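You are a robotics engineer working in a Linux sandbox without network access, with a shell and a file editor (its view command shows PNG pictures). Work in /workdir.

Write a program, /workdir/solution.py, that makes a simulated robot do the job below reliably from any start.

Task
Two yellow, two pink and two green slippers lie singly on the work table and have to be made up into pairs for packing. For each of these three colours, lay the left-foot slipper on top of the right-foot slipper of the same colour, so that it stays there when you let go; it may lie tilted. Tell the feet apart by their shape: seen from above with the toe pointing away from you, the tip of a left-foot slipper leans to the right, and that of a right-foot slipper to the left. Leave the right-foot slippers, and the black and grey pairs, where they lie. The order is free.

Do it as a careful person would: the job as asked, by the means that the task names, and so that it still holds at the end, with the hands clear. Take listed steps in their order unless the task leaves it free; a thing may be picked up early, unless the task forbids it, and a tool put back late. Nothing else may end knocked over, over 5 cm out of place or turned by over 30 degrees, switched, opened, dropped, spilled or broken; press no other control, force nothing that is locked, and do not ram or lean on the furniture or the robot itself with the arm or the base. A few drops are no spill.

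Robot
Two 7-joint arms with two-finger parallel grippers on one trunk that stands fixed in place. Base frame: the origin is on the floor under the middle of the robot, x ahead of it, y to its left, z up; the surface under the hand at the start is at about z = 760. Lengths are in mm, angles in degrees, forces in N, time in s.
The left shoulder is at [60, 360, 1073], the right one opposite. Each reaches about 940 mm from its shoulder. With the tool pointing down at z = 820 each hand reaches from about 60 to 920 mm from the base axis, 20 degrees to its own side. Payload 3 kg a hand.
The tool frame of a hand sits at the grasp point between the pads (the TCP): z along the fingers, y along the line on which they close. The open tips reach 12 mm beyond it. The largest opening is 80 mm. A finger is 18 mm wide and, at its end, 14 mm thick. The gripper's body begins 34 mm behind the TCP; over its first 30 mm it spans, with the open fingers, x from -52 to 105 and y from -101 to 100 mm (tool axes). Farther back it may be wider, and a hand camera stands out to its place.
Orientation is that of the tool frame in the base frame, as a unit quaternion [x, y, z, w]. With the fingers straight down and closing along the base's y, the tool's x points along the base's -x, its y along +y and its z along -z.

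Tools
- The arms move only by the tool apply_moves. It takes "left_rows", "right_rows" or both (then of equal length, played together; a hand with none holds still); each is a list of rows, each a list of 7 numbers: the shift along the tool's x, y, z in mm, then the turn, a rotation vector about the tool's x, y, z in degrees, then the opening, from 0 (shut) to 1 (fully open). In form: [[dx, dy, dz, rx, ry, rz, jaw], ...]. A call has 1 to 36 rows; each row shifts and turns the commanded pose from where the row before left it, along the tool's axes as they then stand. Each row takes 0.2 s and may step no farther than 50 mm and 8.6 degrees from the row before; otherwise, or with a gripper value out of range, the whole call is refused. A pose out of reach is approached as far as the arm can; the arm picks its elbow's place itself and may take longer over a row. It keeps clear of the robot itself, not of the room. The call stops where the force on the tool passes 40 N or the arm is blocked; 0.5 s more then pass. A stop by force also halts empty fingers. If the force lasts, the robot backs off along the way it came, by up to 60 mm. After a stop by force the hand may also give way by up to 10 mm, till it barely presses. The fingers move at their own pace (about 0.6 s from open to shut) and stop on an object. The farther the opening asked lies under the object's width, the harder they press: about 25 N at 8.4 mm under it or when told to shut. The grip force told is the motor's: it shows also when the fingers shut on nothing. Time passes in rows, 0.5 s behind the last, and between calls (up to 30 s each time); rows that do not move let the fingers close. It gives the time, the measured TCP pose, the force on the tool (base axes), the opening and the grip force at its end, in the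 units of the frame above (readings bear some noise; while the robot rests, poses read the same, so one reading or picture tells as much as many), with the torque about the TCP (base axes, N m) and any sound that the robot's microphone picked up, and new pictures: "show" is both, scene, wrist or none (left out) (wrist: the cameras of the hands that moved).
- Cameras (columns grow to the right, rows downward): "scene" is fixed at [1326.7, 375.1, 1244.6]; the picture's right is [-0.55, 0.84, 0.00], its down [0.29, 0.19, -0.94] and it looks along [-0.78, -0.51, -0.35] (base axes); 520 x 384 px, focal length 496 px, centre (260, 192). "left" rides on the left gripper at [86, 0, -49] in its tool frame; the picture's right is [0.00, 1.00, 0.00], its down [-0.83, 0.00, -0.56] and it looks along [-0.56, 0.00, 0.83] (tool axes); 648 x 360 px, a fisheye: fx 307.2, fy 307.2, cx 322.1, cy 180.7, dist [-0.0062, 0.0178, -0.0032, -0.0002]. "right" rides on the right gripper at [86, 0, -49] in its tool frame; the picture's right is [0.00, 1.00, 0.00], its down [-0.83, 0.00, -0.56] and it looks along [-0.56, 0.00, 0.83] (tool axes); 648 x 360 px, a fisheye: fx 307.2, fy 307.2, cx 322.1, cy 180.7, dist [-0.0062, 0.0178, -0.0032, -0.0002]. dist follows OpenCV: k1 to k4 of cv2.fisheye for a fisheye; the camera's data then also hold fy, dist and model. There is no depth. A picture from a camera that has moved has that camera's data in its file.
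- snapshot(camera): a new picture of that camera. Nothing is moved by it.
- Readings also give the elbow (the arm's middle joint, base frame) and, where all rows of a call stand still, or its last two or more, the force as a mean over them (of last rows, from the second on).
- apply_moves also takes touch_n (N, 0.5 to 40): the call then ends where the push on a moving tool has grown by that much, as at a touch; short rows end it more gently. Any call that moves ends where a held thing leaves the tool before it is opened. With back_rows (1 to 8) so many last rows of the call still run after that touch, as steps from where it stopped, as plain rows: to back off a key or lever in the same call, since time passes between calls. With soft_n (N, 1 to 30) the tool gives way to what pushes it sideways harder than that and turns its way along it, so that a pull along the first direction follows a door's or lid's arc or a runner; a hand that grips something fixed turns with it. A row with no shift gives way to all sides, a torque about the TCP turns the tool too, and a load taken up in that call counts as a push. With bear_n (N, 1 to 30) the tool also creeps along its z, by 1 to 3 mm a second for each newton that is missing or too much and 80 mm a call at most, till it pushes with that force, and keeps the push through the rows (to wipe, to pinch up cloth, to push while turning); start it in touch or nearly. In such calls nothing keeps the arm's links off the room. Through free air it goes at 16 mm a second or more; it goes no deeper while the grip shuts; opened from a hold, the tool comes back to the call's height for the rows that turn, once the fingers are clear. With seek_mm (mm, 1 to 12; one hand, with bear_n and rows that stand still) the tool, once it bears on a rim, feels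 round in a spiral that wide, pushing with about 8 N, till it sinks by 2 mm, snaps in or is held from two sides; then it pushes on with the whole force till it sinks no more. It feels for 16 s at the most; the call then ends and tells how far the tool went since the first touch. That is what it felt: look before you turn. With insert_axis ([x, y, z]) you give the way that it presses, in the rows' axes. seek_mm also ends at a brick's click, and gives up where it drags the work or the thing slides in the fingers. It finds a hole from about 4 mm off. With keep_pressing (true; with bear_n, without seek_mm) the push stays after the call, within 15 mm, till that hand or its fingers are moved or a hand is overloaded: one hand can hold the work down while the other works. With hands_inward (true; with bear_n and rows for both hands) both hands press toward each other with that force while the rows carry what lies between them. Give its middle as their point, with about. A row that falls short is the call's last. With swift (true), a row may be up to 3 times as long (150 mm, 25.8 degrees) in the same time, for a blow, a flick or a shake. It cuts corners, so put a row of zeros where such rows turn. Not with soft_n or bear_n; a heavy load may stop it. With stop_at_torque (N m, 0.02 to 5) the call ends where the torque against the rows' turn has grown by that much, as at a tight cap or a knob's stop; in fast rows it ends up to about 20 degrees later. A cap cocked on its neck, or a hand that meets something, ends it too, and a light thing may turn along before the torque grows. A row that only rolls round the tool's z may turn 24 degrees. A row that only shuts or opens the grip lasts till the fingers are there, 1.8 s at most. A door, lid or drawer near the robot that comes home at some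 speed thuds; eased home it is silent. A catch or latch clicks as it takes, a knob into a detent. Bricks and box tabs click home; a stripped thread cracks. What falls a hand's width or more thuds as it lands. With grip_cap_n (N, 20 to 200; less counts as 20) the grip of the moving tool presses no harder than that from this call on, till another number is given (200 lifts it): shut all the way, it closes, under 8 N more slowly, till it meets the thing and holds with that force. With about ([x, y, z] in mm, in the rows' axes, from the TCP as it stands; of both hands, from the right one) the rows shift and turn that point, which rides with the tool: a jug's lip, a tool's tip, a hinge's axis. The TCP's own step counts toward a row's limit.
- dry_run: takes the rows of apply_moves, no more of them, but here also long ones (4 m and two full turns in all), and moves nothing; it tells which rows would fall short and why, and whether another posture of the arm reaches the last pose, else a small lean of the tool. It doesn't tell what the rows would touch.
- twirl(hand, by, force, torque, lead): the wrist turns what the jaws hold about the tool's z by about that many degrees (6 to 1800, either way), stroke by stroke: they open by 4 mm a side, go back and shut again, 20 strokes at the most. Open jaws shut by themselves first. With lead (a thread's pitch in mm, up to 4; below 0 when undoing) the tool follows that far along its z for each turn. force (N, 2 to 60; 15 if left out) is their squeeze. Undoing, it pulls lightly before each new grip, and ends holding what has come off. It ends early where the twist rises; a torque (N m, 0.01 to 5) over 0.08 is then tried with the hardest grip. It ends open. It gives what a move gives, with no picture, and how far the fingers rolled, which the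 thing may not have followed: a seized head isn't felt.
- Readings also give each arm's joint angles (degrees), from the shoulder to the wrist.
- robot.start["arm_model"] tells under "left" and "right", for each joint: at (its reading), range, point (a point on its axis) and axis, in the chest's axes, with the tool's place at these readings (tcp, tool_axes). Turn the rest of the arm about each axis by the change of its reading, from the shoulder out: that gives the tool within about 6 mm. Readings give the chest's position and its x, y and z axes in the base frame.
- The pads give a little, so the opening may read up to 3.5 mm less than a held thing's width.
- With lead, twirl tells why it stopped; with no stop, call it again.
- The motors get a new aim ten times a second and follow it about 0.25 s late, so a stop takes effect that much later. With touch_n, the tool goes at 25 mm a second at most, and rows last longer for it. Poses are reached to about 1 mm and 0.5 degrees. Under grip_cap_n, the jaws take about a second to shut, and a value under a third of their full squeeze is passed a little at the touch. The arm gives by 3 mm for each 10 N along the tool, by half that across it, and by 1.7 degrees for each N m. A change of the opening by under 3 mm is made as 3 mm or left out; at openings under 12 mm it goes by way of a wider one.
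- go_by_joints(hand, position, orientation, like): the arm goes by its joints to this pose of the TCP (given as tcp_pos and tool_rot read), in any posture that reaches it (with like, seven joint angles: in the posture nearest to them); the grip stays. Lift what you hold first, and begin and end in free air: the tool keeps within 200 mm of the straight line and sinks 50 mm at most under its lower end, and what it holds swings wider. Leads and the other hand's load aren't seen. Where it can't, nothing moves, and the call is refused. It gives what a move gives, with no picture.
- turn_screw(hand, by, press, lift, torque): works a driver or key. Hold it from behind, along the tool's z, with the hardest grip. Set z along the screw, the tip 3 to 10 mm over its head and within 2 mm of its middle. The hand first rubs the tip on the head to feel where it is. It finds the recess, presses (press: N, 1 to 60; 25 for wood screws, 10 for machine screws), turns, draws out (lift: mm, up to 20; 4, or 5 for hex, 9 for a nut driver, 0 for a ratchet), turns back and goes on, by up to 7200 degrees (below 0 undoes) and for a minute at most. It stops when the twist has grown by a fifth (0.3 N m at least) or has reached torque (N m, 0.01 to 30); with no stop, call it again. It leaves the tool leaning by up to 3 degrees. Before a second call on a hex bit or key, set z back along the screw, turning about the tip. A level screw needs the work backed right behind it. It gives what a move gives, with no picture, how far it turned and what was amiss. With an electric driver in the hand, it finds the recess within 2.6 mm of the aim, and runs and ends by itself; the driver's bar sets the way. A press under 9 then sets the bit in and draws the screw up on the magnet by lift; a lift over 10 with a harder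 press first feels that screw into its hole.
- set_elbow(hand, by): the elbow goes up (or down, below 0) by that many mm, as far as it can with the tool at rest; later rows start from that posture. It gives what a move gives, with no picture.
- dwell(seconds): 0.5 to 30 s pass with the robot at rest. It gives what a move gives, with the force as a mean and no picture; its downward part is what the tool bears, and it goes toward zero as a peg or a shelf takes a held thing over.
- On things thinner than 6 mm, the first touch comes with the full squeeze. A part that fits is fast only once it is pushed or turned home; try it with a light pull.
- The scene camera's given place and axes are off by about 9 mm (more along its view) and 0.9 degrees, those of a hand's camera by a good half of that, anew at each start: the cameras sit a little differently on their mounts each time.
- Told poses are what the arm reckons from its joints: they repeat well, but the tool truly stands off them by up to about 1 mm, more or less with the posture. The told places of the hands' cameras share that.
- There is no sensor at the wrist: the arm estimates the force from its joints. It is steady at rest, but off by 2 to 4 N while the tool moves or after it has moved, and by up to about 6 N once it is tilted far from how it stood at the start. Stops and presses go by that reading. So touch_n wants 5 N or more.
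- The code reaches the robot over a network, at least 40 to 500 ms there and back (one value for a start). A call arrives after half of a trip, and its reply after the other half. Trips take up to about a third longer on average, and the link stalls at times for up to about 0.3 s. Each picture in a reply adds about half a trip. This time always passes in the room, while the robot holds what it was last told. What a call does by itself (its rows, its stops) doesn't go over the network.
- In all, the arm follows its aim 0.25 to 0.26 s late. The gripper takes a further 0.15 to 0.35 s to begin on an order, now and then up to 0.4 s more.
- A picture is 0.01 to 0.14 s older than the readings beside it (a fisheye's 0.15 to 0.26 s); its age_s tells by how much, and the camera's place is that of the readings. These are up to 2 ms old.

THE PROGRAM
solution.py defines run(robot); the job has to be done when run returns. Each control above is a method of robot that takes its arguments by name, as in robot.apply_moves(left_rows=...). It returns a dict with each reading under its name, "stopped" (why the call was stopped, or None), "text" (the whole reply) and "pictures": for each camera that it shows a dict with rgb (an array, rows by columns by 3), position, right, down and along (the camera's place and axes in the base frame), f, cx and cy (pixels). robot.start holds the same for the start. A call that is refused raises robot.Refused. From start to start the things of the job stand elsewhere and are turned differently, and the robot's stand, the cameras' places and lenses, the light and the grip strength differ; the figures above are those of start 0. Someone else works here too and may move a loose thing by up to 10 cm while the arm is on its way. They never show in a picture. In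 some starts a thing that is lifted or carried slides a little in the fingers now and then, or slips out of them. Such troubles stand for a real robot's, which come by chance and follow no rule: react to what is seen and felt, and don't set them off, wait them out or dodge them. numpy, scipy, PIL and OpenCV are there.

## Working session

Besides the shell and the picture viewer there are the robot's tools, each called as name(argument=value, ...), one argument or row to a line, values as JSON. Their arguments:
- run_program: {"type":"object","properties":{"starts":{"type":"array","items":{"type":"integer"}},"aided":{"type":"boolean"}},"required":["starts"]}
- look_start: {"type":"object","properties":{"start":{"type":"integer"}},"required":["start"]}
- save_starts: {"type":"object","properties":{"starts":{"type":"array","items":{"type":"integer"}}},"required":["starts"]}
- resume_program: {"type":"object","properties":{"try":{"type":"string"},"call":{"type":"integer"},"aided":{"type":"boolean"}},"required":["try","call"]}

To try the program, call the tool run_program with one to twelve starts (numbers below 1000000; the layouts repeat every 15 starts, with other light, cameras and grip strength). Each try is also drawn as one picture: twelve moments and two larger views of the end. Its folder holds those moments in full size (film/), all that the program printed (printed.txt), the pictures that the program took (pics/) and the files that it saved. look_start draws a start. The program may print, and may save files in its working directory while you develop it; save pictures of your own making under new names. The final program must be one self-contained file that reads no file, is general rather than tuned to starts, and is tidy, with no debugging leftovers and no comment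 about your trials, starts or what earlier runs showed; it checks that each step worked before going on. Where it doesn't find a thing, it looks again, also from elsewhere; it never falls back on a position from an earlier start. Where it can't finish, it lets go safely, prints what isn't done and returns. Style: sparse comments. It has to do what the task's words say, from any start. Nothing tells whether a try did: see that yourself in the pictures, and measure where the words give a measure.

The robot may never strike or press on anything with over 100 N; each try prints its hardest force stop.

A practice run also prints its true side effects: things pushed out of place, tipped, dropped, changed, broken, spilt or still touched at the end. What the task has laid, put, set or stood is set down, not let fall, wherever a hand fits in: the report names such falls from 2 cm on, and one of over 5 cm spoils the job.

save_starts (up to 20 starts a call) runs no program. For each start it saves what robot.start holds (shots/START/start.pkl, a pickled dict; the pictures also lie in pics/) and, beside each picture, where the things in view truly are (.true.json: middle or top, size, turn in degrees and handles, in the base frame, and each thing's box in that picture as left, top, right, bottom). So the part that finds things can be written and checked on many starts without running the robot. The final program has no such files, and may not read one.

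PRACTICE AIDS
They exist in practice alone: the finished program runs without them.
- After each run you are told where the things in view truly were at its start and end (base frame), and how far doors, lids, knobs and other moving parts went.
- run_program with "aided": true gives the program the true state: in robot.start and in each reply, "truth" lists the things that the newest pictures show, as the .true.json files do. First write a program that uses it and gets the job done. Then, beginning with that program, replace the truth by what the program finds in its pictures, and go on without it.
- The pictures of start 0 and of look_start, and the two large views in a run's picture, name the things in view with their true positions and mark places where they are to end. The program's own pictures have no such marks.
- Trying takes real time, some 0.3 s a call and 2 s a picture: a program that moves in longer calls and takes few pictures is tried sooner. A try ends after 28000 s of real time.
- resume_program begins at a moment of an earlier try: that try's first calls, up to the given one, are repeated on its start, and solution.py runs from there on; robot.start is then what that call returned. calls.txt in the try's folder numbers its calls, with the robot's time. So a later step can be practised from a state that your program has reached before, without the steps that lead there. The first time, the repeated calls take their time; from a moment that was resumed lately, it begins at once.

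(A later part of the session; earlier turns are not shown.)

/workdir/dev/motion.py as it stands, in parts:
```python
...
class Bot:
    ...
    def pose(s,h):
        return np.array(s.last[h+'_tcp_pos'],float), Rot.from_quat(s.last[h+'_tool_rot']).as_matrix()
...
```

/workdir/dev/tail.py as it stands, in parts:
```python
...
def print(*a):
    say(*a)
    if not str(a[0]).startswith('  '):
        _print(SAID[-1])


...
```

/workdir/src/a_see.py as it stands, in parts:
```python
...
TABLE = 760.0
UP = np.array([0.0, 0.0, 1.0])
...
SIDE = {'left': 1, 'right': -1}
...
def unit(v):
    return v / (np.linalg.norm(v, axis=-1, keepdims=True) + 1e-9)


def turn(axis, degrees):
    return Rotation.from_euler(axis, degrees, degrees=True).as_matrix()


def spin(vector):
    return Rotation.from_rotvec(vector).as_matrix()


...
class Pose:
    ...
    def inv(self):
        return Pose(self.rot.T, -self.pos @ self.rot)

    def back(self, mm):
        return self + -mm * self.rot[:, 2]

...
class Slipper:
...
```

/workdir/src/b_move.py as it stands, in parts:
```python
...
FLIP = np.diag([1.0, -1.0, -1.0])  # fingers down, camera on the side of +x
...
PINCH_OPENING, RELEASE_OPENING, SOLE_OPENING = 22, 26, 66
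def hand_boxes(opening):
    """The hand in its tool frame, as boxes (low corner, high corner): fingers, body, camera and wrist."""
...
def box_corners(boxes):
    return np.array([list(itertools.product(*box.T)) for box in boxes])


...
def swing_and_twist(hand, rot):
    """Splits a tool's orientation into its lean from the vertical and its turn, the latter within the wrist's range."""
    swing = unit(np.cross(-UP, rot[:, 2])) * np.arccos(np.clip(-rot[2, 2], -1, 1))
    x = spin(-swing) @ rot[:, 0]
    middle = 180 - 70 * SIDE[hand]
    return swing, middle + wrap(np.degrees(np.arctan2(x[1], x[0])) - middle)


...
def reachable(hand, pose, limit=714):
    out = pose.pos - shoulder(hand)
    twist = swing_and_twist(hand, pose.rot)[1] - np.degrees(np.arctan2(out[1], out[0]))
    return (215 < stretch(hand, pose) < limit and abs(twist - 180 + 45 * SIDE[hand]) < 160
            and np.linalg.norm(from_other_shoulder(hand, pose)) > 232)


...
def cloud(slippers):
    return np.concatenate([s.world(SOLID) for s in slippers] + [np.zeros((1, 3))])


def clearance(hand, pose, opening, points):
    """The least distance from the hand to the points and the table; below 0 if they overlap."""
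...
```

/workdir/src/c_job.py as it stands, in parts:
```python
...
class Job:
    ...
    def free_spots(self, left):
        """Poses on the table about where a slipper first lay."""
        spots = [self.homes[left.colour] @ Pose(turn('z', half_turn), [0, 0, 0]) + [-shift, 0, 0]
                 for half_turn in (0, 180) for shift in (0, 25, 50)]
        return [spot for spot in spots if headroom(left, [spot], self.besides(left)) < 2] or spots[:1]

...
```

```bash
cd /workdir && cat src/a_see.py
```

```text
"""Pairs up slippers: each left-foot slipper is pinched by its strap and laid on its right-foot mate."""
import contextlib
import copy
import itertools

import cv2
import numpy as np
from scipy.interpolate import CubicSpline
from scipy.ndimage import gaussian_filter, gaussian_filter1d, label, map_coordinates
from scipy.spatial import cKDTree
from scipy.spatial.transform import Rotation
from scipy.special import expit

TABLE = 760.0
UP = np.array([0.0, 0.0, 1.0])
LEFT, RIGHT = 1, -1
SIDE = {'left': 1, 'right': -1}
OTHER = {'left': 'right', 'right': 'left'}
MATCH = 0.4  # the least share of a slipper's outline that has to lie on edges in the pictures
SCALE = {'green': 267 / 254, 'yellow': 1.0, 'pink': 240 / 254}
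CHROMA = {'green': (-0.15, -0.18), 'yellow': (0.07, -0.36), 'pink': (0.29, 0.02)}  # log R/G, log B/G


def unit(v):
    return v / (np.linalg.norm(v, axis=-1, keepdims=True) + 1e-9)


def turn(axis, degrees):
    return Rotation.from_euler(axis, degrees, degrees=True).as_matrix()


def spin(vector):
    return Rotation.from_rotvec(vector).as_matrix()


def wrap(degrees):
    return (degrees + 180) % 360 - 180


class Pose:
    def __init__(self, rot, pos):
        self.rot, self.pos = np.array(rot, float), np.array(pos, float)

    def __call__(self, points):
        return np.asarray(points, float) @ self.rot.T + self.pos

    def __matmul__(self, other):
        return Pose(self.rot @ other.rot, self(other.pos))

    def __add__(self, shift):
        return Pose(self.rot, self.pos + shift)

    def inv(self):
        return Pose(self.rot.T, -self.pos @ self.rot)

    def back(self, mm):
        return self + -mm * self.rot[:, 2]

    def angle_to(self, other):
        return np.degrees(Rotation.from_matrix(self.rot.T @ other.rot).magnitude())


# Shape of a left-foot slipper, 254 mm long: x to the toe, y to its left, z up from the sole.

def sole_outline(count):
    radii = [1.004, 1.022, 1.084, 1.133, 1.055, 0.965, 0.930, 1.063, 1.110, 1.034,
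             1.004, 1.038, 1.116, 1.064, 0.919, 0.964, 1.077, 1.197, 1.147, 1.047, 1.004]
    angle = np.arange(count) * 2 * np.pi / count
    radius = CubicSpline(np.linspace(0, 2 * np.pi, len(radii)), radii, bc_type='periodic')(angle)
    return np.c_[127 * radius * np.cos(angle), 50 * radius * np.sin(angle)]


def rim_height(x):
    return np.interp(x, [-127, -64, 0, 64, 127], [28.8, 28.4, 30.8, 27.3, 26.0])


def sole_surface(count):
    edge = sole_outline(count)
    along = np.roll(edge, -1, 0) - np.roll(edge, 1, 0)
    outward = unit(np.c_[along[:, 1], -along[:, 0]])
    profile = [(0, 8), (0.12, 2), (0.4, 0), (0.85, 0.6), (1, 3.5)]
    return np.array([np.c_[edge - inset * outward, share * rim_height(edge[:, 0])] for share, inset in profile])


def strap_surface(rows, columns):
    s, angle = np.linspace(0, 1, rows)[:, None], np.linspace(0, np.pi, columns)

    def along(rear, middle, front):
        return 2 * rear * (s - 0.5) * (s - 1) - 4 * middle * s * (s - 1) + 2 * front * s * (s - 0.5)

    power = along(0.82, 0.93, 1.03)
    left = (np.sign(np.cos(angle)) * np.abs(np.cos(angle)) ** power + 1) / 2
    rise = np.abs(np.sin(angle)) ** power
    rear = -6.8 + 1.1 * left + 18.2 * (1 - (1 - rise) ** 1.6)
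    front = 99.2 - 8.5 * left - 6.4 * rise
    x = rear + (front - rear) * s
    edge, inset = sole_outline(120), along(0.9, 1.7, 2.0)
    y_left = np.interp(along(-5.7, 42.5, 90.7), *edge[59:0:-1].T) - inset
    y_right = np.interp(along(-6.8, 46.2, 99.2), *edge[61:].T) + inset
    y = y_right + (y_left - y_right) * left - 3.3 * rise ** 2
    base = rim_height(x) - 2
    return np.stack([x, y, base + (along(76.0, 59.8, 47.5) - base) * rise], -1)


def quads(rows, columns, closed, first):
    i, j = np.meshgrid(np.arange(rows - 1), np.arange(columns - (not closed)), indexing='ij')
    k = (j + 1) % columns
    return first + np.stack([i * columns + j, i * columns + k, (i + 1) * columns + k,
                             (i + 1) * columns + j], -1).reshape(-1, 4)


MESH = np.concatenate([sole_surface(60).reshape(-1, 3), strap_surface(7, 25).reshape(-1, 3)])
FACES = np.concatenate([quads(5, 60, True, 0), quads(7, 25, False, 300)])
CAPS = [np.arange(60), np.arange(240, 300)]
SQUASH = 0.3  # the share of its width that the foam loses in a grip


class Slipper:
    def __init__(self, colour, foot, pose, flat=True):
        self.colour, self.foot, self.pose, self.flat = colour, foot, pose, flat
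        self.scale = SCALE[colour]
        self.jaws, self.squash = None, SQUASH

    def at(self, pose, flat=False):
        return Slipper(self.colour, self.foot, pose, flat)

    def sized(self, points):
        return np.asarray(points, float) * self.scale * [1, self.foot, 1]

    def world(self, points):
        return self.pose(self.sized(points))

    @property
    def pinch_axis(self):
        return self.jaws.rot[:, 1] if self.jaws else np.zeros(3)

    def toward_jaws(self, places):
        return np.outer(((self.jaws or self.pose).pos - places) @ self.pinch_axis, self.pinch_axis)

    def as_seen(self, places):
        return places + self.squash * self.toward_jaws(places)

    @property
    def middle(self):
        return self.world([0, 0, 30])

    @property
    def heading(self):
        return np.degrees(np.arctan2(self.pose.rot[1, 0], self.pose.rot[0, 0]))

    @property
    def tilt(self):
        return np.degrees(np.arccos(np.clip(self.pose.rot[2, 2], -1, 1)))

    def gap_to(self, other):
        return np.linalg.norm(self.world(MESH) - other.world(MESH), axis=1).max()


def colour_cast(a, b, bright):
    span = 1.0
    counts = np.histogram2d(a[bright], b[bright], 200, [[-span, span]] * 2)[0]
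    density = np.sqrt(gaussian_filter(counts, 3))
    casts = np.array(list(itertools.product(np.arange(-0.2, 0.21, 0.01), repeat=2)))
    votes = sum(map_coordinates(density, (casts + centre + span).T * 100 - 0.5, order=1)
                for centre in [(0.0, 0.0), *CHROMA.values()])
    return casts[np.argmax(votes * np.exp(-(casts ** 2).sum(1) / (2 * 0.2 ** 2)))]


def colour_maps(rgb):
    """For each colour, how much each pixel looks like it, from 0 to 1."""
    log = np.log(cv2.GaussianBlur(rgb, (0, 0), 0.8) + 8)
    a, b, light = log[..., 0] - log[..., 1], log[..., 2] - log[..., 1], log.max(-1)
    cast = colour_cast(a, b, (light > np.percentile(light, 60)) & (light < np.log(255)))
    a, b = a - cast[0], b - cast[1]
    washed = 1 - 0.4 * expit((light - np.log(250)) / 0.03)
    maps = {}
    for colour, centre in CHROMA.items():
        full = np.hypot(*centre)
        along, across = (a * centre[0] + b * centre[1]) / full, np.abs(a * centre[1] - b * centre[0]) / full
        maps[colour] = (expit((along - 0.55 * full * washed) / 0.02) * expit((0.42 * along + 0.02 - across) / 0.015)
                        * expit((light - np.log(30)) / 0.1))
    # The table has the hue of pink, but is darker.
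    table = np.percentile(light[maps['pink'] >= min(0.5, maps['pink'].max())], 25)
    maps['pink'] *= expit((light - min(table + 0.45, np.log(150))) / 0.22)
    return maps


class View:
    """One picture. mount is its camera's estimated offset (shift, rotation vector), shared between views."""

    def __init__(self, name, picture, mount, hand_parts=()):
        self.name, self.picture, self.mount, self.hand_parts = name, picture, mount, hand_parts
        self.rgb = np.asarray(picture['rgb'], np.float32)
        self.shape = self.rgb.shape[:2]
        self.maps = colour_maps(self.rgb)
        u, _, vt = np.linalg.svd(np.array([picture[k] for k in ('right', 'down', 'along')], float).T)
        self.told = Pose(u @ vt, picture['position'])
        self.mark_free()

    @property
    def to_camera(self):
        return Pose(spin(self.mount[3:]), self.mount[:3]) @ self.told.inv()

    def lens(self, q):
        pic = self.picture
        if pic.get('model') == 'fisheye':
            radius = np.hypot(q[..., 0], q[..., 1]) + 1e-9
            angle = np.arctan2(radius, q[..., 2])
            gain = angle * np.polyval([*pic['dist'][::-1], 1], np.minimum(angle, 1.5) ** 2) / radius
        else:
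            gain = 1 / np.maximum(q[..., 2], 1)
        return q[..., :2] * gain[..., None] * [pic['f'], pic.get('fy', pic['f'])] + [pic['cx'], pic['cy']]

    def pixels(self, points):
        return self.lens(self.to_camera(points))

    def mark_free(self):
        """Marks the pixels that neither the picture's border nor a hand spoils."""
        self.free = np.pad(np.ones(np.array(self.shape) - 6, np.uint8), 3)
        if self.picture.get('model') == 'fisheye':
            rows, columns = np.indices(self.shape)
            self.free[np.hypot(columns - self.picture['cx'], rows - self.picture['cy']) > 330] = 0
        for corners in self.hand_parts:
            q = self.to_camera(corners)
            q = q[unit(q)[:, 2] > 0.2]
            if len(q) > 3:
                hull = cv2.convexHull(np.clip(self.lens(q), -2000, 2000).astype(np.int32))
                cv2.fillConvexPoly(self.free, hull, 0)
                cv2.polylines(self.free, [hull], True, 0, 9)


def sample(image, pixels, order=1):
    return map_coordinates(image, [pixels[..., 1], pixels[..., 0]], order=order, mode='nearest')


class Outline:
    """A slipper's silhouette in a view: mask, edge points, their outward normals and places in space."""

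    def __init__(self, view, slipper, zoom=2):
        self.mask = np.zeros(view.shape, np.uint8)
        self.points, self.normals, self.places = np.zeros((0, 2)), np.zeros((0, 2)), np.zeros((0, 3))
        corners = slipper.world(MESH)
        q = view.to_camera(slipper.as_seen(corners))
        pixels = view.lens(q)
        size = np.array(view.shape[::-1])
        low, high = np.maximum(pixels.min(0).astype(int) - 2, 0), np.minimum(pixels.max(0).astype(int) + 3, size)
        self.depth = np.linalg.norm(view.to_camera(slipper.middle))
        if np.median(q[:, 2]) < 10 or (high - low < 8).any():
            return
        fine = np.zeros((high - low)[::-1] * zoom, np.uint8)
        fixed = np.round(((pixels - low + 0.5) * zoom - 0.5) * 16).astype(np.int32)
        for face in fixed[FACES]:
            cv2.fillConvexPoly(fine, face, 1, 8, 4)
        for cap in CAPS:
            cv2.fillPoly(fine, [fixed[cap]], 1, 8, 4)
        self.mask[low[1]:high[1], low[0]:high[0]] = fine[::zoom, ::zoom]
        loops = cv2.findContours(fine, cv2.RETR_EXTERNAL, cv2.CHAIN_APPROX_NONE)[0]
        loop = max(loops, key=len, default=np.zeros((0, 1, 2)))[:, 0].astype(float)
        if len(loop) < 30:
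            return
        along = gaussian_filter1d(loop, 3 * zoom, axis=0, order=1, mode='wrap')
        pick = slice(0, None, max(2 * zoom, len(loop) // 160))
        self.points = (gaussian_filter1d(loop, zoom, axis=0, mode='wrap')[pick] + 0.5) / zoom - 0.5 + low
        self.normals = unit(np.c_[-along[pick, 1], along[pick, 0]])
        self.places = corners[cKDTree(pixels).query(self.points)[1]]


def find_edges(view, colour, outline, others, reach):
    """Searches across an outline for the true edge. Gives offsets in pixels, and which points count and hit."""
    points, normals = outline.points, outline.normals
    counts = np.ones(len(points), bool)
    for offset in (-3, 0, 3):
        spot = points + offset * normals
        counts &= (sample(view.free, spot, 0) > 0) & (sample(others, spot, 0) == 0)
    steps = np.arange(-reach - 4, reach + 4.5)
    line = points[:, None] + steps[:, None] * normals[:, None]
    total = np.cumsum(sample(view.maps[colour], line), 1)
    drop = (2 * total[:, 4:-4] - total[:, :-8] - total[:, 8:]) / 4
    drop *= sample(view.free, line[:, 4:-4], 0) * (1 - sample(others, line[:, 8:], 0))
    best = np.argmax(drop * (1 - 0.4 * (steps[4:-4] / reach) ** 2), 1)
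    hits = counts & (drop[np.arange(len(best)), best] > 0.16)
    near = steps[4:-4][best, None] + 0.5 + np.arange(-3, 3.1, 0.5)
    line = points[:, None] + near[..., None] * normals[:, None]
    shades = np.sqrt(np.stack([sample(view.rgb[..., k], line) for k in range(3)], -1) + 8)
    change = (np.diff(shades, axis=1) ** 2).sum(-1) ** 2 + 1e-12
    offsets = (change * (near[:, 1:] - 0.25)).sum(1) / change.sum(1)
    return offsets, counts, hits


def union(view, outlines):
    mask = np.zeros(view.shape, np.uint8)
    for outline in outlines:
        mask |= outline.mask
    return mask


def mount_spread(name):
    return np.r_[4, 4, 8, np.radians([0.5] * 3)] * (1.8 if name == 'scene' else 1)


def pose_prior(slipper, start, trust):
    """The way back to what is known beforehand of a slipper's shift, turn and squash, and how firmly it is known."""
    error = np.r_[start.middle - slipper.middle, Rotation.from_matrix(start.pose.rot @ slipper.pose.rot.T).as_rotvec(),
                  SQUASH - slipper.squash]
    spread = np.r_[np.repeat([trust[0], np.radians(trust[1])], 3), 0.01]
    if slipper.flat:
        error[2], spread[2] = TABLE - slipper.pose.pos[2], 0.4
        error[3:5], spread[3:5] = np.cross(slipper.pose.rot[:, 2], UP)[:2], 0.002
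    return error, spread


def fit(slippers, views, fixed=(), reaches=(14, 10, 7, 5, 4), calibrate=(), trust=(30, 15)):
    """Moves the slippers, and the mounts of the cameras named, till the outlines lie on the pictures' edges.

    Gives each slipper's share of outline that matches, and the count of outline points in sight."""
    mounts = {v.name: v.mount for v in views if v.name in calibrate}
    column = {name: 7 * len(slippers) + 6 * k for k, name in enumerate(mounts)}
    size = 7 * len(slippers) + 6 * len(mounts)
    first = [copy.copy(s) for s in slippers]
    still = None
    for reach in reaches:
        if still is None or mounts:
            still = [union(v, [Outline(v, s, 1) for s in fixed]) for v in views]
        normal, pull = np.zeros((size, size)), np.zeros(size)
        matched, seen = np.zeros(len(slippers)), np.zeros(len(slippers))
        for view, covered in zip(views, still):
            outlines = [Outline(view, s, 2 if reach < 6 else 1) for s in slippers]
            camera = view.to_camera
            for k, (slipper, outline) in enumerate(zip(slippers, outlines)):
                if not len(outline.points):
                    continue
                others = covered | union(view, outlines[:k] + outlines[k + 1:])
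                per_mm = view.picture['f'] / outline.depth
                offsets, counts, hits = find_edges(view, slipper.colour, outline, others,
                                                   int(max(3, reach * min(per_mm, 2.5))))
                noise = np.hypot(0.5, 0.5 * per_mm)
                seen[k] += counts.sum()
                matched[k] += np.exp(-0.5 * (offsets[hits] / (1.5 * noise)) ** 2).sum()
                offsets, places = offsets[hits], outline.places[hits]
                q = camera(slipper.as_seen(places))
                slope = np.stack([((view.lens(q + e) - view.lens(q)) * outline.normals[hits]).sum(1)
                                  for e in 0.1 * np.eye(3)], 1) / 0.1
                outward = slope @ camera.rot
                push = outward - slipper.squash * np.outer(outward @ slipper.pinch_axis, slipper.pinch_axis)
                rows = np.zeros((len(q), size))
                rows[:, 7 * k:7 * k + 7] = np.c_[push, np.cross(places - slipper.middle, push),
                                                 (outward * slipper.toward_jaws(places)).sum(1)]
                if view.name in mounts:
                    rows[:, column[view.name]:column[view.name] + 6] = np.c_[slope, np.cross(q, slope)]
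                weights = 0.15 / noise ** 2 / (1 + (offsets / (noise * reach / 2.5)) ** 2) ** 2
                normal += rows.T @ (rows * weights[:, None])
                pull += rows.T @ (offsets * weights)
        priors = [pose_prior(slipper, start, trust) for slipper, start in zip(slippers, first)]
        priors += [(-mount, mount_spread(name)) for name, mount in mounts.items()]
        errors, spreads = (np.concatenate(part) for part in zip(*priors))
        step = np.linalg.solve(normal + np.diag(spreads ** -2.0), pull + errors / spreads ** 2)
        for k, slipper in enumerate(slippers):
            change = step[7 * k:7 * k + 7]
            rot, middle = spin(change[3:6]), slipper.middle
            slipper.pose = Pose(rot, middle + change[:3] - rot @ middle) @ slipper.pose
            slipper.squash += change[6]
        for name, mount in mounts.items():
            mount += step[column[name]:column[name] + 6]
    return matched / np.maximum(seen, 30), seen


CELL = 4
GROUND = np.stack(np.meshgrid(np.arange(80, 1200, CELL), np.arange(-660, 660, CELL), [TABLE + 27],
                              indexing='ij'), -1)[:, :, 0]


def ground_map(views, colour):
    """The colour's map on the plane of the soles' rims, from -1 to 1; 0 where nothing is known."""
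    total, weight = np.zeros(GROUND.shape[:2]), np.full(GROUND.shape[:2], 0.01)
    for view in views:
        pixels = view.pixels(GROUND)
        steep = unit(view.told.pos - GROUND)[..., 2] ** 4 * sample(view.free, pixels, 0)
        total += steep * (2 * sample(view.maps[colour], pixels) - 1)
        weight += steep
    return (total / weight).astype(np.float32)


def footprint(colour, heading):
    half = 42
    edge = sole_outline(60) * SCALE[colour] @ turn('z', heading)[:2, :2].T / CELL + half
    stamp = np.zeros((2 * half + 1,) * 2, np.uint8)
    cv2.fillPoly(stamp, [np.round(edge[:, ::-1] * 16).astype(np.int32)], 1, 8, 4)
    return stamp


def spot_soles(views, colour, count):
    """The best places for sole-shaped patches of a colour, as (x, y, heading)."""
    ground, spots = ground_map(views, colour), []
    for _ in range(count):
        best = (-np.inf,)
        for heading in range(0, 180, 6):
            stamp = footprint(colour, heading) | footprint(colour, heading + 180)
            ring = cv2.dilate(stamp, np.ones((7, 7))) - stamp
            kernel = (stamp / stamp.sum() - 0.35 * ring / ring.sum()).astype(np.float32)
            match = cv2.filter2D(ground, -1, kernel, borderType=cv2.BORDER_REPLICATE)
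            if match.max() > best[0]:
                best = (match.max(), np.unravel_index(match.argmax(), match.shape), heading, stamp)
        score, cell, heading, stamp = best
        if score < 0.2:
            break
        spots.append((*GROUND[cell][:2], heading))
        taken = np.zeros_like(ground)
        taken[cell] = 1
        ground[cv2.filter2D(taken, -1, stamp.astype(np.float32)) > 0.5] = -1
    return spots


def lying(colour, foot, x, y, heading):
    return Slipper(colour, foot, Pose(turn('z', heading), [x, y, TABLE]))


def best_guess(guesses, views, fixed, reaches, **options):
    """Fits each guessed slipper on its own; gives the best one's score and that slipper."""
    scores = [fit([guess], views, fixed, reaches, **options)[0][0] for guess in guesses]
    return max(scores), guesses[int(np.argmax(scores))]


def sort_feet(pair, views, fixed, reaches):
    """Decides which of two lying slippers is which foot, and where each one's toe is."""
    options = [[best_guess([lying(slipper.colour, foot, *slipper.pose.pos[:2], slipper.heading + half_turn)
                            for half_turn in (0, 180)], views, [*fixed, mate], reaches)
                for slipper, mate, foot in zip(pair, pair[::-1], feet)] for feet in ((LEFT, RIGHT), (RIGHT, LEFT))]
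    return [slipper for _, slipper in max(options, key=lambda option: option[0][0] + option[1][0])]


def find_pairs(views):
    """Finds the pairs that lie singly on the table, and with them the offsets of the cameras."""
    near = [view for view in views if view.name in SIDE]
    pairs = {colour: [lying(colour, LEFT, *spot) for spot in spot_soles(near, colour, 2)] for colour in SCALE}
    pairs = {colour: pair for colour, pair in pairs.items() if len(pair) == 2}
    if not pairs:
        return {}
    for reaches in ((14, 9, 6, 4), (7, 4, 4)):
        for colour, pair in pairs.items():
            pairs[colour] = sort_feet(pair, near, [s for c in pairs if c != colour for s in pairs[c]], reaches)
        found = sum(pairs.values(), [])
        fit(found, near, reaches=(9, 6, 4, 4), calibrate=SIDE)
        for view in views:
            view.mark_free()
    fit(found, views, reaches=(40, 30, 20, 12, 8, 5, 4), calibrate=['scene', *SIDE], trust=(1, 0.5))
    poor = {s.colour for s, share in zip(found, fit(found, near, reaches=(4,))[0]) if share < MATCH}
    return {(s.colour, s.foot): s for s in found if s.colour not in poor}


def stray_volume(colour, views, known):
    """The largest lump of space that shows this colour in all views and that no known slipper explains."""
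    grid = np.stack(np.meshgrid(np.arange(150, 1150, 9.0), np.arange(-560, 560, 9.0),
                                TABLE + np.arange(8, 170, 9.0), indexing='ij'), -1)
    shown, judged, unexplained = np.zeros((3, *grid.shape[:3]))
    for view in views:
        pixels = view.pixels(grid)
        coloured, free = sample(view.maps[colour], pixels, 0) > 0.5, sample(view.free, pixels, 0) > 0
        covered = sample(cv2.dilate(union(view, [Outline(view, s, 1) for s in known]), np.ones((5, 5))), pixels, 0) > 0
        shown += free & coloured
        judged += free & (coloured | ~covered)
        unexplained += free & coloured & ~covered
    lumps, count = label((shown >= 3) & (shown > 0.78 * judged) & (unexplained > 0))
    return grid[lumps == 1 + np.argmax(np.bincount(lumps.ravel())[1:])] if count else np.zeros((0, 3))


def tumbled_guesses(slipper, views, known):
    """Guesses for a slipper that may lie anywhere and any way up."""
    lump = stray_volume(slipper.colour, views, known)
    if len(lump) < 60:
        return []
    centre = lump.mean(0)
    axis = np.linalg.svd(lump - centre, full_matrices=False)[2][0]
    guesses = []
    for toe, roll in itertools.product((axis, -axis), range(0, 360, 40)):
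        side = unit(np.cross(UP, toe))
        rot = np.array([toe, side, np.cross(toe, side)]).T @ turn('x', roll)
        guesses.append(slipper.at(Pose(rot, centre - rot @ [10, 0, 30])))
    return guesses


def nearby_guesses(slipper, views, known):
    """Guesses for a slipper that may have been pushed, or have slid in the fingers."""
    guesses = []
    changes = [Pose(np.eye(3), [shift, 0, 0]) for shift in (-50, -25, 25, 50)]
    if slipper.jaws:
        pivot = slipper.pose.inv() @ slipper.jaws
        changes = [pivot @ Pose(turn('y', angle), [0, 0, out]) @ pivot.inv()
                   for angle in (-30, -20, -10, 0, 10, 20, 30) for out in (0, 7)]
    elif not slipper.flat:
        changes += [Pose(turn('x', roll), [0, -roll / 2, 0]) for roll in (-30, -15, 15, 30)]
    for change in changes:
        guesses.append(copy.copy(slipper))
        guesses[-1].pose = slipper.pose @ change
    if not slipper.jaws:
        guesses += [lying(slipper.colour, slipper.foot, x, y, heading + half_turn)
                    for x, y, heading in spot_soles(views, slipper.colour, 2) for half_turn in (0, 180)
                    if all(np.hypot(*(s.middle[:2] - [x, y])) > 60 for s in known if s.flat)]
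    return guesses
```

```bash
cd /workdir && cat dev/exp_state.py; echo ------; cat dev/tail.py; echo -----; cat dev/exp_drop.py; echo ----; cat dev/show.py; ls runs | tail -30; ls runs/022_start10; cat runs/022_start10/printed.txt
```

```text
def survey(self):
    S, H, M = {('green', -1): ([[0.9989609159467844, -0.045573925053433204, -0.000325216824256176], [0.045573914217610555, 0.9989609685518164, -4.06558951873931e-05], [0.0003267317624685445, 2.579224664426021e-05, 0.999999946290556]], [804.5121966871019, -100.79694862700501, 760.2204488441611], True), ('green', 1): ([[0.9423351188922017, -0.06637307799263344, -0.3280230754008728], [0.04412839553270923, 0.9962211340824721, -0.07480731723822952], [0.3317487127482599, 0.056018430168548135, 0.9417030982669139]], [795.6553414446298, -105.32885564064735, 831.1508312246351], False), ('yellow', 1): ([[0.8962594873393004, -0.21504493882425196, 0.38791056346281394], [0.17518484403205561, 0.9751228138519746, 0.13581519202152675], [-0.40746681064322354, -0.05376960281548287, 0.9116356873036355]], [488.99101934669403, -242.30687049720666, 832.7013779232385], False), ('yellow', -1): ([[-0.9752933642320801, 0.22091258943206224, 0.0006939130304947866], [-0.22091251671865844, -0.9752936108188417, 0.0001807013477354068], [0.0007166881477475966, 2.294275140366128e-05, 0.9999997429158332]], [494.2828077183019, -241.9299541830309, 759.8144529842898], True), ('pink', -1): ([[0.9987908641066426, -0.049160791102619145, -0.00016246621597052876], [0.049160808772904574, 0.9987908707599281, 0.00010661809754013083], [0.00015702834329734577, -0.00011447615234689795, 0.9999999811186542]], [414.5412138640992, 39.555179353608025, 760.096526437793], True), ('pink', 1): ([[0.912061500527891, 0.25830945813111655, 0.31846513582878067], [0.24903892625891286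, -0.9659420863712342, 0.07025309243420237], [0.3257659166681182, 0.015235074575435093, -0.9453276988142847]], [372.3649596755596, 175.06343344864297, 823.8147109152338], False)}, {'green': ([[0.997978920823917, -0.06354582075167776, -4.7498708600655764e-05], [0.0635458190382542, 0.9979789213866095, -3.67529446671391e-05], [4.9738206010453946e-05, 3.3660319714724584e-05, 0.9999999981965476]], [755.7032714715708, 25.612711565355536, 760.1118886790155]), 'yellow': ([[0.9935130401964906, -0.11371800523543713, 0.0002329051323437472], [0.11371799729101909, 0.9935130672880712, 4.71165377153571e-05], [-0.0002367522911045613, -2.032538942018616e-05, 0.999999971767615]], [489.1155380568915, -82.90291820119981, 760.0321027222203]), 'pink': ([[0.9980923913764241, -0.06173684618066052, 0.00037429955368882453], [0.06173681501982362, 0.9980924590375976, 9.425226748330648e-05], [-0.00037940439969775, -7.096440873697434e-05, 0.9999999255081743]], [407.4050034877747, 165.264273809586, 760.0410591216137])}, {'left': [-3.771636341560143, -0.8805644138233362, 7.717690434930617, 0.0003304488265740628, 7.188808014839548e-05, 0.003141839461834745], 'right': [-8.37156375419531, -1.8255303637266953, -2.71840482351355, 0.005276654160521592, 0.0016186283336740756, -0.004383737279130848], 'scene': [0.6896268599727542, -6.7839639754910515, 5.466235691241528, 0.0025665691784012043, -0.007188818989106149, 0.0052872278934310004]}
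    self.slippers = {k: Slipper(*k, Pose(r, p), f) for k, (r, p, f) in S.items()}
    self.homes = {k: Pose(r, p) for k, (r, p) in H.items()}
    for k in M:
        self.rig.mounts[k][:] = M[k]
    self.review()
Job.survey = survey
------


# ---- development only ----
import pickle, time
np.set_printoptions(precision=1, suppress=True, linewidth=200)
LOG, TRUTH, SAID = [], {}, []
_print = print


def say(*a):
    SAID.append(' '.join(('%.1f' % x if abs(x) > 1 else '%.2f' % x) if isinstance(x, float) else str(x) for x in a))


def print(*a):
    say(*a)
    if not str(a[0]).startswith('  '):
        _print(SAID[-1])


_call, _view, _run = Rig.call, Rig.view, run


def call(self, tool, **a):
    r = _call(self, tool, **a)
    for t in r.get('truth') or []:
        TRUTH[t['name']] = t
    if r.get('stopped'):
        say('   t %.0f stop:' % r['t'], r['stopped'])
    return r


def view(self, name, picture):
    v = _view(self, name, picture)
    v.index = len(LOG)
    LOG.append(dict(name=name, picture=dict(picture, rgb=cv2.imencode('.jpg', np.asarray(picture['rgb'], np.uint8), [cv2.IMWRITE_JPEG_QUALITY, 97, cv2.IMWRITE_JPEG_SAMPLING_FACTOR, cv2.IMWRITE_JPEG_SAMPLING_FACTOR_444])[1]), parts=v.hand_parts, truth=dict(TRUTH), t=self.state['t'],
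                    mount=self.mounts[name].copy(), state={k: x for k, x in self.state.items() if k not in ('pictures', 'truth', 'arm_model')}))
    return v


NOTES = []


def note(self, slipper, guess, share, seen, views):
    t = TRUTH.get('%s %s-foot slipper' % (slipper.colour, 'left' if slipper.foot == LEFT else 'right'))
    err = ''
    if t:
        p = guess.world(MESH)
        err = 'err %s yaw %.1f tilt %.1f/%.1f' % (guess.world([0, 0, 38]) - t['centre'], wrap(guess.heading - t['yaw'] - 90), guess.tilt, t['tilt'])
    say('   t %.0f v%d %s%+d share %.2f seen %d moved %.1f %s' % (self.rig.state['t'], views[0].index, slipper.colour[0], slipper.foot, share, seen, guess.gap_to(slipper), err))
    NOTES.append(dict(views=[v.index for v in views], key=(slipper.colour, slipper.foot), guess=(guess.pose.rot, guess.pose.pos),
                      all={k: (s.pose.rot.copy(), s.pose.pos.copy(), s.flat) for k, s in self.slippers.items()}, share=share,
                      jaws={k: (s.jaws.rot, s.jaws.pos, (guess if s is slipper else s).squash) for k, s in self.slippers.items() if s.jaws}))


Rig.call, Rig.view, Job.note = call, view, note


def run(robot):
    try:
        _run(robot)
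    finally:
        pickle.dump((LOG, NOTES), open('log.pkl', 'wb'))
        open('said.txt', 'w').write('\n'.join(SAID) + '\n')
-----

_transfer, DROPPED = Job.transfer, set()
def transfer(self, colour, plan):
    _transfer(self, colour, plan)
    if colour in DROPPED or not plan.way:
        return
    DROPPED.add(colour)
    left, right = self.pair(colour)
    hand, rig = 'right', self.rig
    side = np.sign(right.pose.inv()(self.homes[colour].pos)[1]) * right.pose.rot[:, 1]
    rig.park()
    rig.opening[hand] = 0
    p = Pose(turn('y', -20) @ FLIP, left.middle - side * 75 + UP * 5)
    rig.fly(hand, p + UP * 100)
    rig.move(hand, p, p + side * 75, step=10)
    rig.move(hand, p + side * 75 + UP * 100)
    rig.look('scene', hand)
    raise Setback('staged drop %s' % [(t['centre'], t['tilt']) for t in TRUTH.values() if t['name'].startswith(left.colour + ' left')])
Job.transfer = transfer
----
from lib import *
def load(run):
    LOG,NOTES=pickle.load(open(run+'/log.pkl','rb'))
    for e in LOG:
        if np.ndim(e['picture']['rgb'])<3: e['picture']['rgb']=cv2.imdecode(e['picture']['rgb'],1)
    return LOG,NOTES
def mk(LOG,i,mounts=None):
    e=LOG[i]; last={x['name']:x['mount'] for x in LOG}
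    return View(e['name'],e['picture'],(mounts or last)[e['name']],e['parts'])
def state(note):
    S={k:Slipper(k[0],k[1],Pose(r,p),f) for k,(r,p,f) in note['all'].items()}
    for k,(r,p,q) in note.get('jaws',{}).items(): S[k].jaws=Pose(r,p); S[k].squash=q
    S[note['key']].pose=Pose(*note['guess']); return S
if __name__=='__main__':
    LOG,NOTES=load(sys.argv[1]); ims=[]
    print({x['name']:np.r_[x['mount'][:3],np.degrees(x['mount'][3:])] for x in LOG})
    for a in sys.argv[2:]:
        maps=a.endswith('m'); i=int(a.rstrip('m'))
        n=[n for n in NOTES if i in n['views']] or NOTES[:1]
        im=draw(mk(LOG,i),state(n[-1]).values(),1.5,maps); cv2.putText(im,a,(5,25),0,0.8,(255,255,255),2); ims.append(im)
    sheet(ims,2)
015_start0
015_start11
015_start6
015_start9
016_start55
016_start56
016_start57
016_start58
016_start59
016_start60
016_start61
016_start62
016_start63
016_start64
017_start64
018_start58
019_start65
019_start66
019_start67
019_start68
019_start69
019_start71
019_start82
019_start83
020_start1
020_start3
021_start1
021_start10
021_start3
022_start10
calls.txt
film
film.png
log.pkl
pics
printed.txt
said.txt
solution.py
the pink left-foot slipper cannot be set upright
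the pink left-foot slipper cannot be set upright
the pink left-foot slipper cannot be set upright
the pink left-foot slipper cannot be set upright
the pink left-foot slipper cannot be set upright
the pink left-foot slipper cannot be set upright
green pair: done
yellow pair: done
pink pair: NOT done
```

```bash
cd /workdir/dev && cat lib.py | head -40; cat > t12.py <<'EOF'
from lib import *
import re
src=open('exp_state.py').read()
line=[l for l in src.split('\n') if 'S, H, M' in l][0].strip()
exec(line)
S={k: Slipper(*k, Pose(r, p), f) for k, (r, p, f) in S.items()}
homes={k: Pose(r, p) for k, (r, p) in H.items()}
left=S['pink',1]; others=[s for s in S.values() if s is not left]
class J: pass
j=Job.__new__(Job); j.slippers=S; j.homes=homes
spots=j.free_spots(left)
print(len(spots))
around=cloud(others)
for hand, edge, flip, spot in itertools.product(SIDE, (1, -1), (0, 180), spots[::3]):
    hold = Pose(turn('x', -90 * edge) @ turn('z', flip) @ FLIP, np.array([-55, 28 * edge, 14]) * left.scale)
    pick = left.pose @ hold
    swing, twist = swing_and_twist(hand, pick.rot)
    excess = max(np.linalg.norm(swing) - np.radians(55), 0)
    pick = Pose(spin(-excess * unit(swing)) @ pick.rot, pick.pos)
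    hinge = Pose(np.eye(3), [0, -48 * edge, 0])
    goal = spot @ hinge @ Pose(turn('x', 42 * edge), [0, 0, 0]) @ hinge.inv()
    poses = [pose.back(mm) for pose in (pick, goal @ hold) for mm in (0, 50)]
    print(hand,edge,flip,round(np.degrees(excess)),pick.pos,pick.rot[:,2].round(2),[int(reachable(hand, pose + UP * rise, 690)) for pose in poses for rise in (0, 130)],[round(clearance(hand, pose, SOLE_OPENING, around)) for pose in poses],
      [round(pose(box_corners(hand_boxes(SOLE_OPENING)))[..., 2].min() - TABLE) for pose in poses])
EOF
python t12.py
```

```text
import sys,pickle,json,time
sys.path.insert(0,'src')
from a_see import *
np.set_printoptions(precision=2,suppress=True,linewidth=170)
def true_slipper(t):
    return lying(t['name'].split()[0],LEFT if 'left' in t['name'] else RIGHT,t['centre'][0],t['centre'][1],t['yaw']+90)
def draw(view,slippers,K=1,maps=False):
    im=view.rgb[:,:,::-1].astype(np.uint8).copy()
    if maps:
        m=view.maps; im=(np.clip(m['yellow'][...,None]*[0,255,255]+m['pink'][...,None]*[200,100,255]+m['green'][...,None]*[0,200,0],0,255)*0.75+im*0.25).astype(np.uint8)
    im[view.free==0]=im[view.free==0]//2+np.array([60,0,0],np.uint8)
    im=cv2.resize(im,None,fx=K,fy=K,interpolation=cv2.INTER_CUBIC)
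    for s in slippers:
        o=Outline(view,s)
        for p in o.points: cv2.circle(im,tuple(np.round((p+.5)*K-.5).astype(int)),1,(0,0,255) if s.foot==LEFT else (255,80,0),-1)
    return im
def sheet(ims,cols=2,name='tmp/a.png'):
    h=max(i.shape[0] for i in ims); w=max(i.shape[1] for i in ims)
    ims=[np.pad(i,((0,h-i.shape[0]),(0,w-i.shape[1]),(0,0))) for i in ims]
    while len(ims)%cols: ims.append(np.zeros_like(ims[0]))
    cv2.imwrite(name,np.vstack([np.hstack(ims[i:i+cols]) for i in range(0,len(ims),cols)]))Traceback (most recent call last):
  File "/workdir/dev/t12.py", line 1, in <module>
    from lib import *
  File "/workdir/dev/lib.py", line 3, in <module>
    from a_see import *
ModuleNotFoundError: No module named 'a_see'
```

View /workdir/runs/022_start10/film.png

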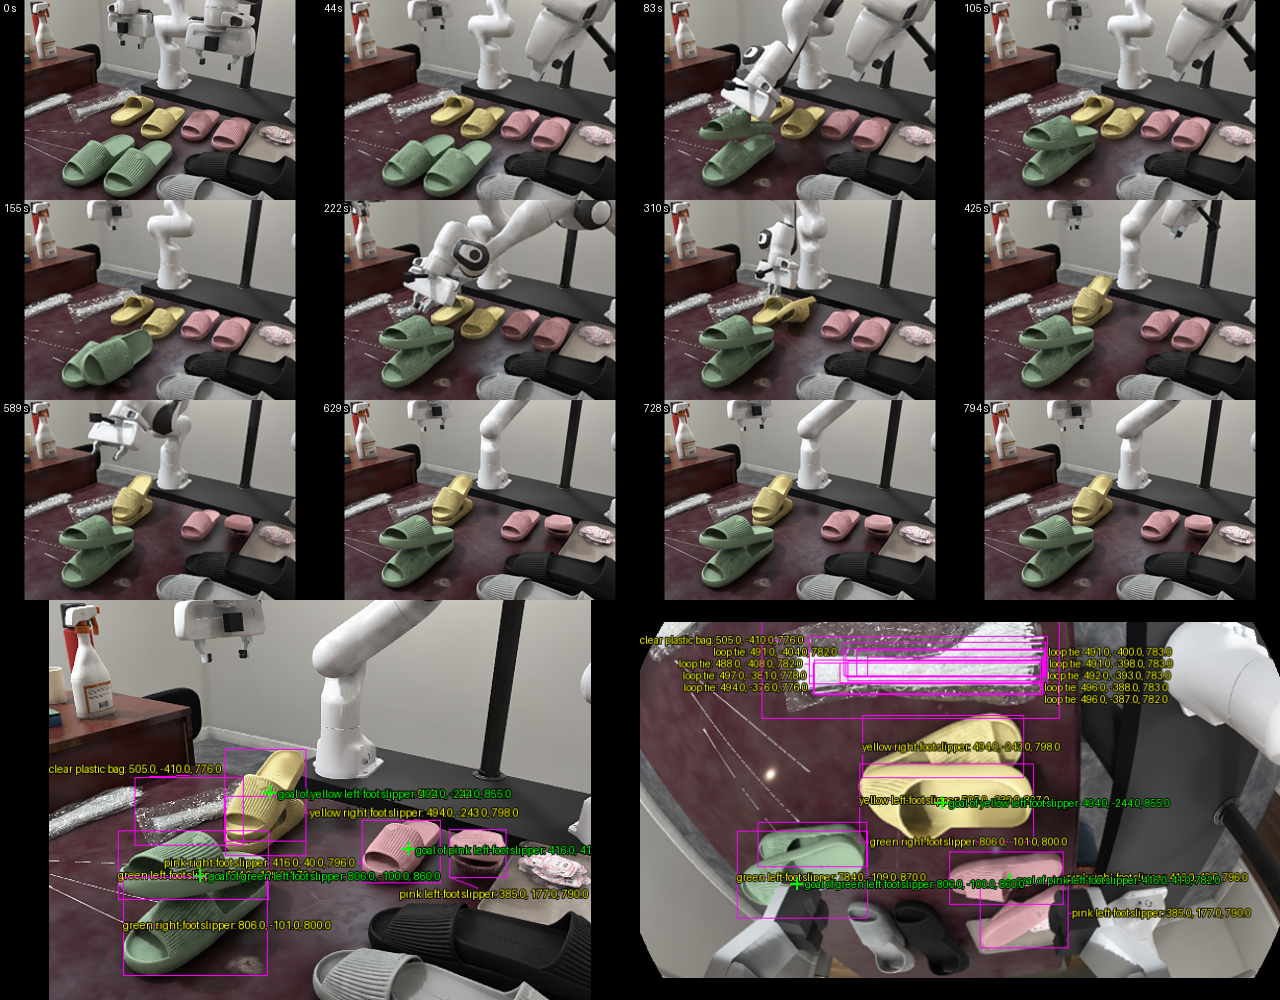

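```bash
cd /workdir && head -5 dev/t5.py; sed -i "1,3c from lib import *\nexec(open('src/b_move.py').read()); exec(open('src/c_job.py').read())\nsrc=open('dev/exp_state.py').read()" dev/t12.py && python dev/t12.py
```

```text
import sys; sys.path.insert(0,'dev')
from lib import *
exec(open('src/b_move.py').read())
for s in range(15):
    T={}
6
left 1 0 34 [336.01 137.49 794.78] [-0.21  0.79 -0.57] [1, 1, 1, 1, 1, 0, 0, 0] [-29, -12, 7, 41] [-29, 0, 7, 41]
left 1 0 34 [336.01 137.49 794.78] [-0.21  0.79 -0.57] [1, 1, 1, 1, 1, 1, 1, 1] [-29, -12, -22, -10] [-29, 0, 7, 41]
left 1 180 34 [336.01 137.49 794.78] [-0.21  0.79 -0.57] [1, 1, 1, 1, 1, 0, 0, 0] [-29, -12, 7, 41] [-29, 0, 7, 41]
left 1 180 34 [336.01 137.49 794.78] [-0.21  0.79 -0.57] [1, 1, 1, 1, 1, 1, 1, 1] [-29, -12, -22, -10] [-29, 0, 7, 41]
left -1 0 36 [322.35 188.61 793.98] [ 0.21 -0.79 -0.57] [0, 0, 0, 0, 1, 1, 1, 1] [-30, -1, -10, 18] [-30, -1, 7, 41]
left -1 0 36 [322.35 188.61 793.98] [ 0.21 -0.79 -0.57] [0, 0, 0, 0, 1, 1, 1, 1] [-30, -1, 7, 41] [-30, -1, 7, 41]
left -1 180 36 [322.35 188.61 793.98] [ 0.21 -0.79 -0.57] [0, 0, 0, 0, 1, 1, 1, 1] [-30, -1, -10, 18] [-30, -1, 7, 41]
left -1 180 36 [322.35 188.61 793.98] [ 0.21 -0.79 -0.57] [0, 0, 0, 0, 1, 1, 1, 1] [-30, -1, 7, 41] [-30, -1, 7, 41]
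right 1 0 34 [336.01 137.49 794.78] [-0.21  0.79 -0.57] [1, 1, 1, 1, 1, 1, 0, 0] [-29, -12, 7, 41] [-29, 0, 7, 41]
right 1 0 34 [336.01 137.49 794.78] [-0.21  0.79 -0.57] [1, 1, 1, 1, 1, 1, 1, 1] [-29, -12, -22, -10] [-29, 0, 7, 41]
right 1 180 34 [336.01 137.49 794.78] [-0.21  0.79 -0.57] [1, 1, 1, 1, 1, 1, 0, 0] [-29, -12, 7, 41] [-29, 0, 7, 41]
right 1 180 34 [336.01 137.49 794.78] [-0.21  0.79 -0.57] [1, 1, 1, 1, 1, 1, 1, 1] [-29, -12, -22, -10] [-29, 0, 7, 41]
right -1 0 36 [322.35 188.61 793.98] [ 0.21 -0.79 -0.57] [0, 0, 0, 0, 1, 1, 1, 1] [-30, -1, -10, 18] [-30, -1, 7, 41]
right -1 0 36 [322.35 188.61 793.98] [ 0.21 -0.79 -0.57] [0, 0, 0, 0, 0, 0, 0, 0] [-30, -1, 7, 41] [-30, -1, 7, 41]
right -1 180 36 [322.35 188.61 793.98] [ 0.21 -0.79 -0.57] [0, 0, 0, 0, 1, 1, 1, 1] [-30, -1, -10, 18] [-30, -1, 7, 41]
right -1 180 36 [322.35 188.61 793.98] [ 0.21 -0.79 -0.57] [0, 0, 0, 0, 0, 0, 0, 0] [-30, -1, 7, 41] [-30, -1, 7, 41]
```

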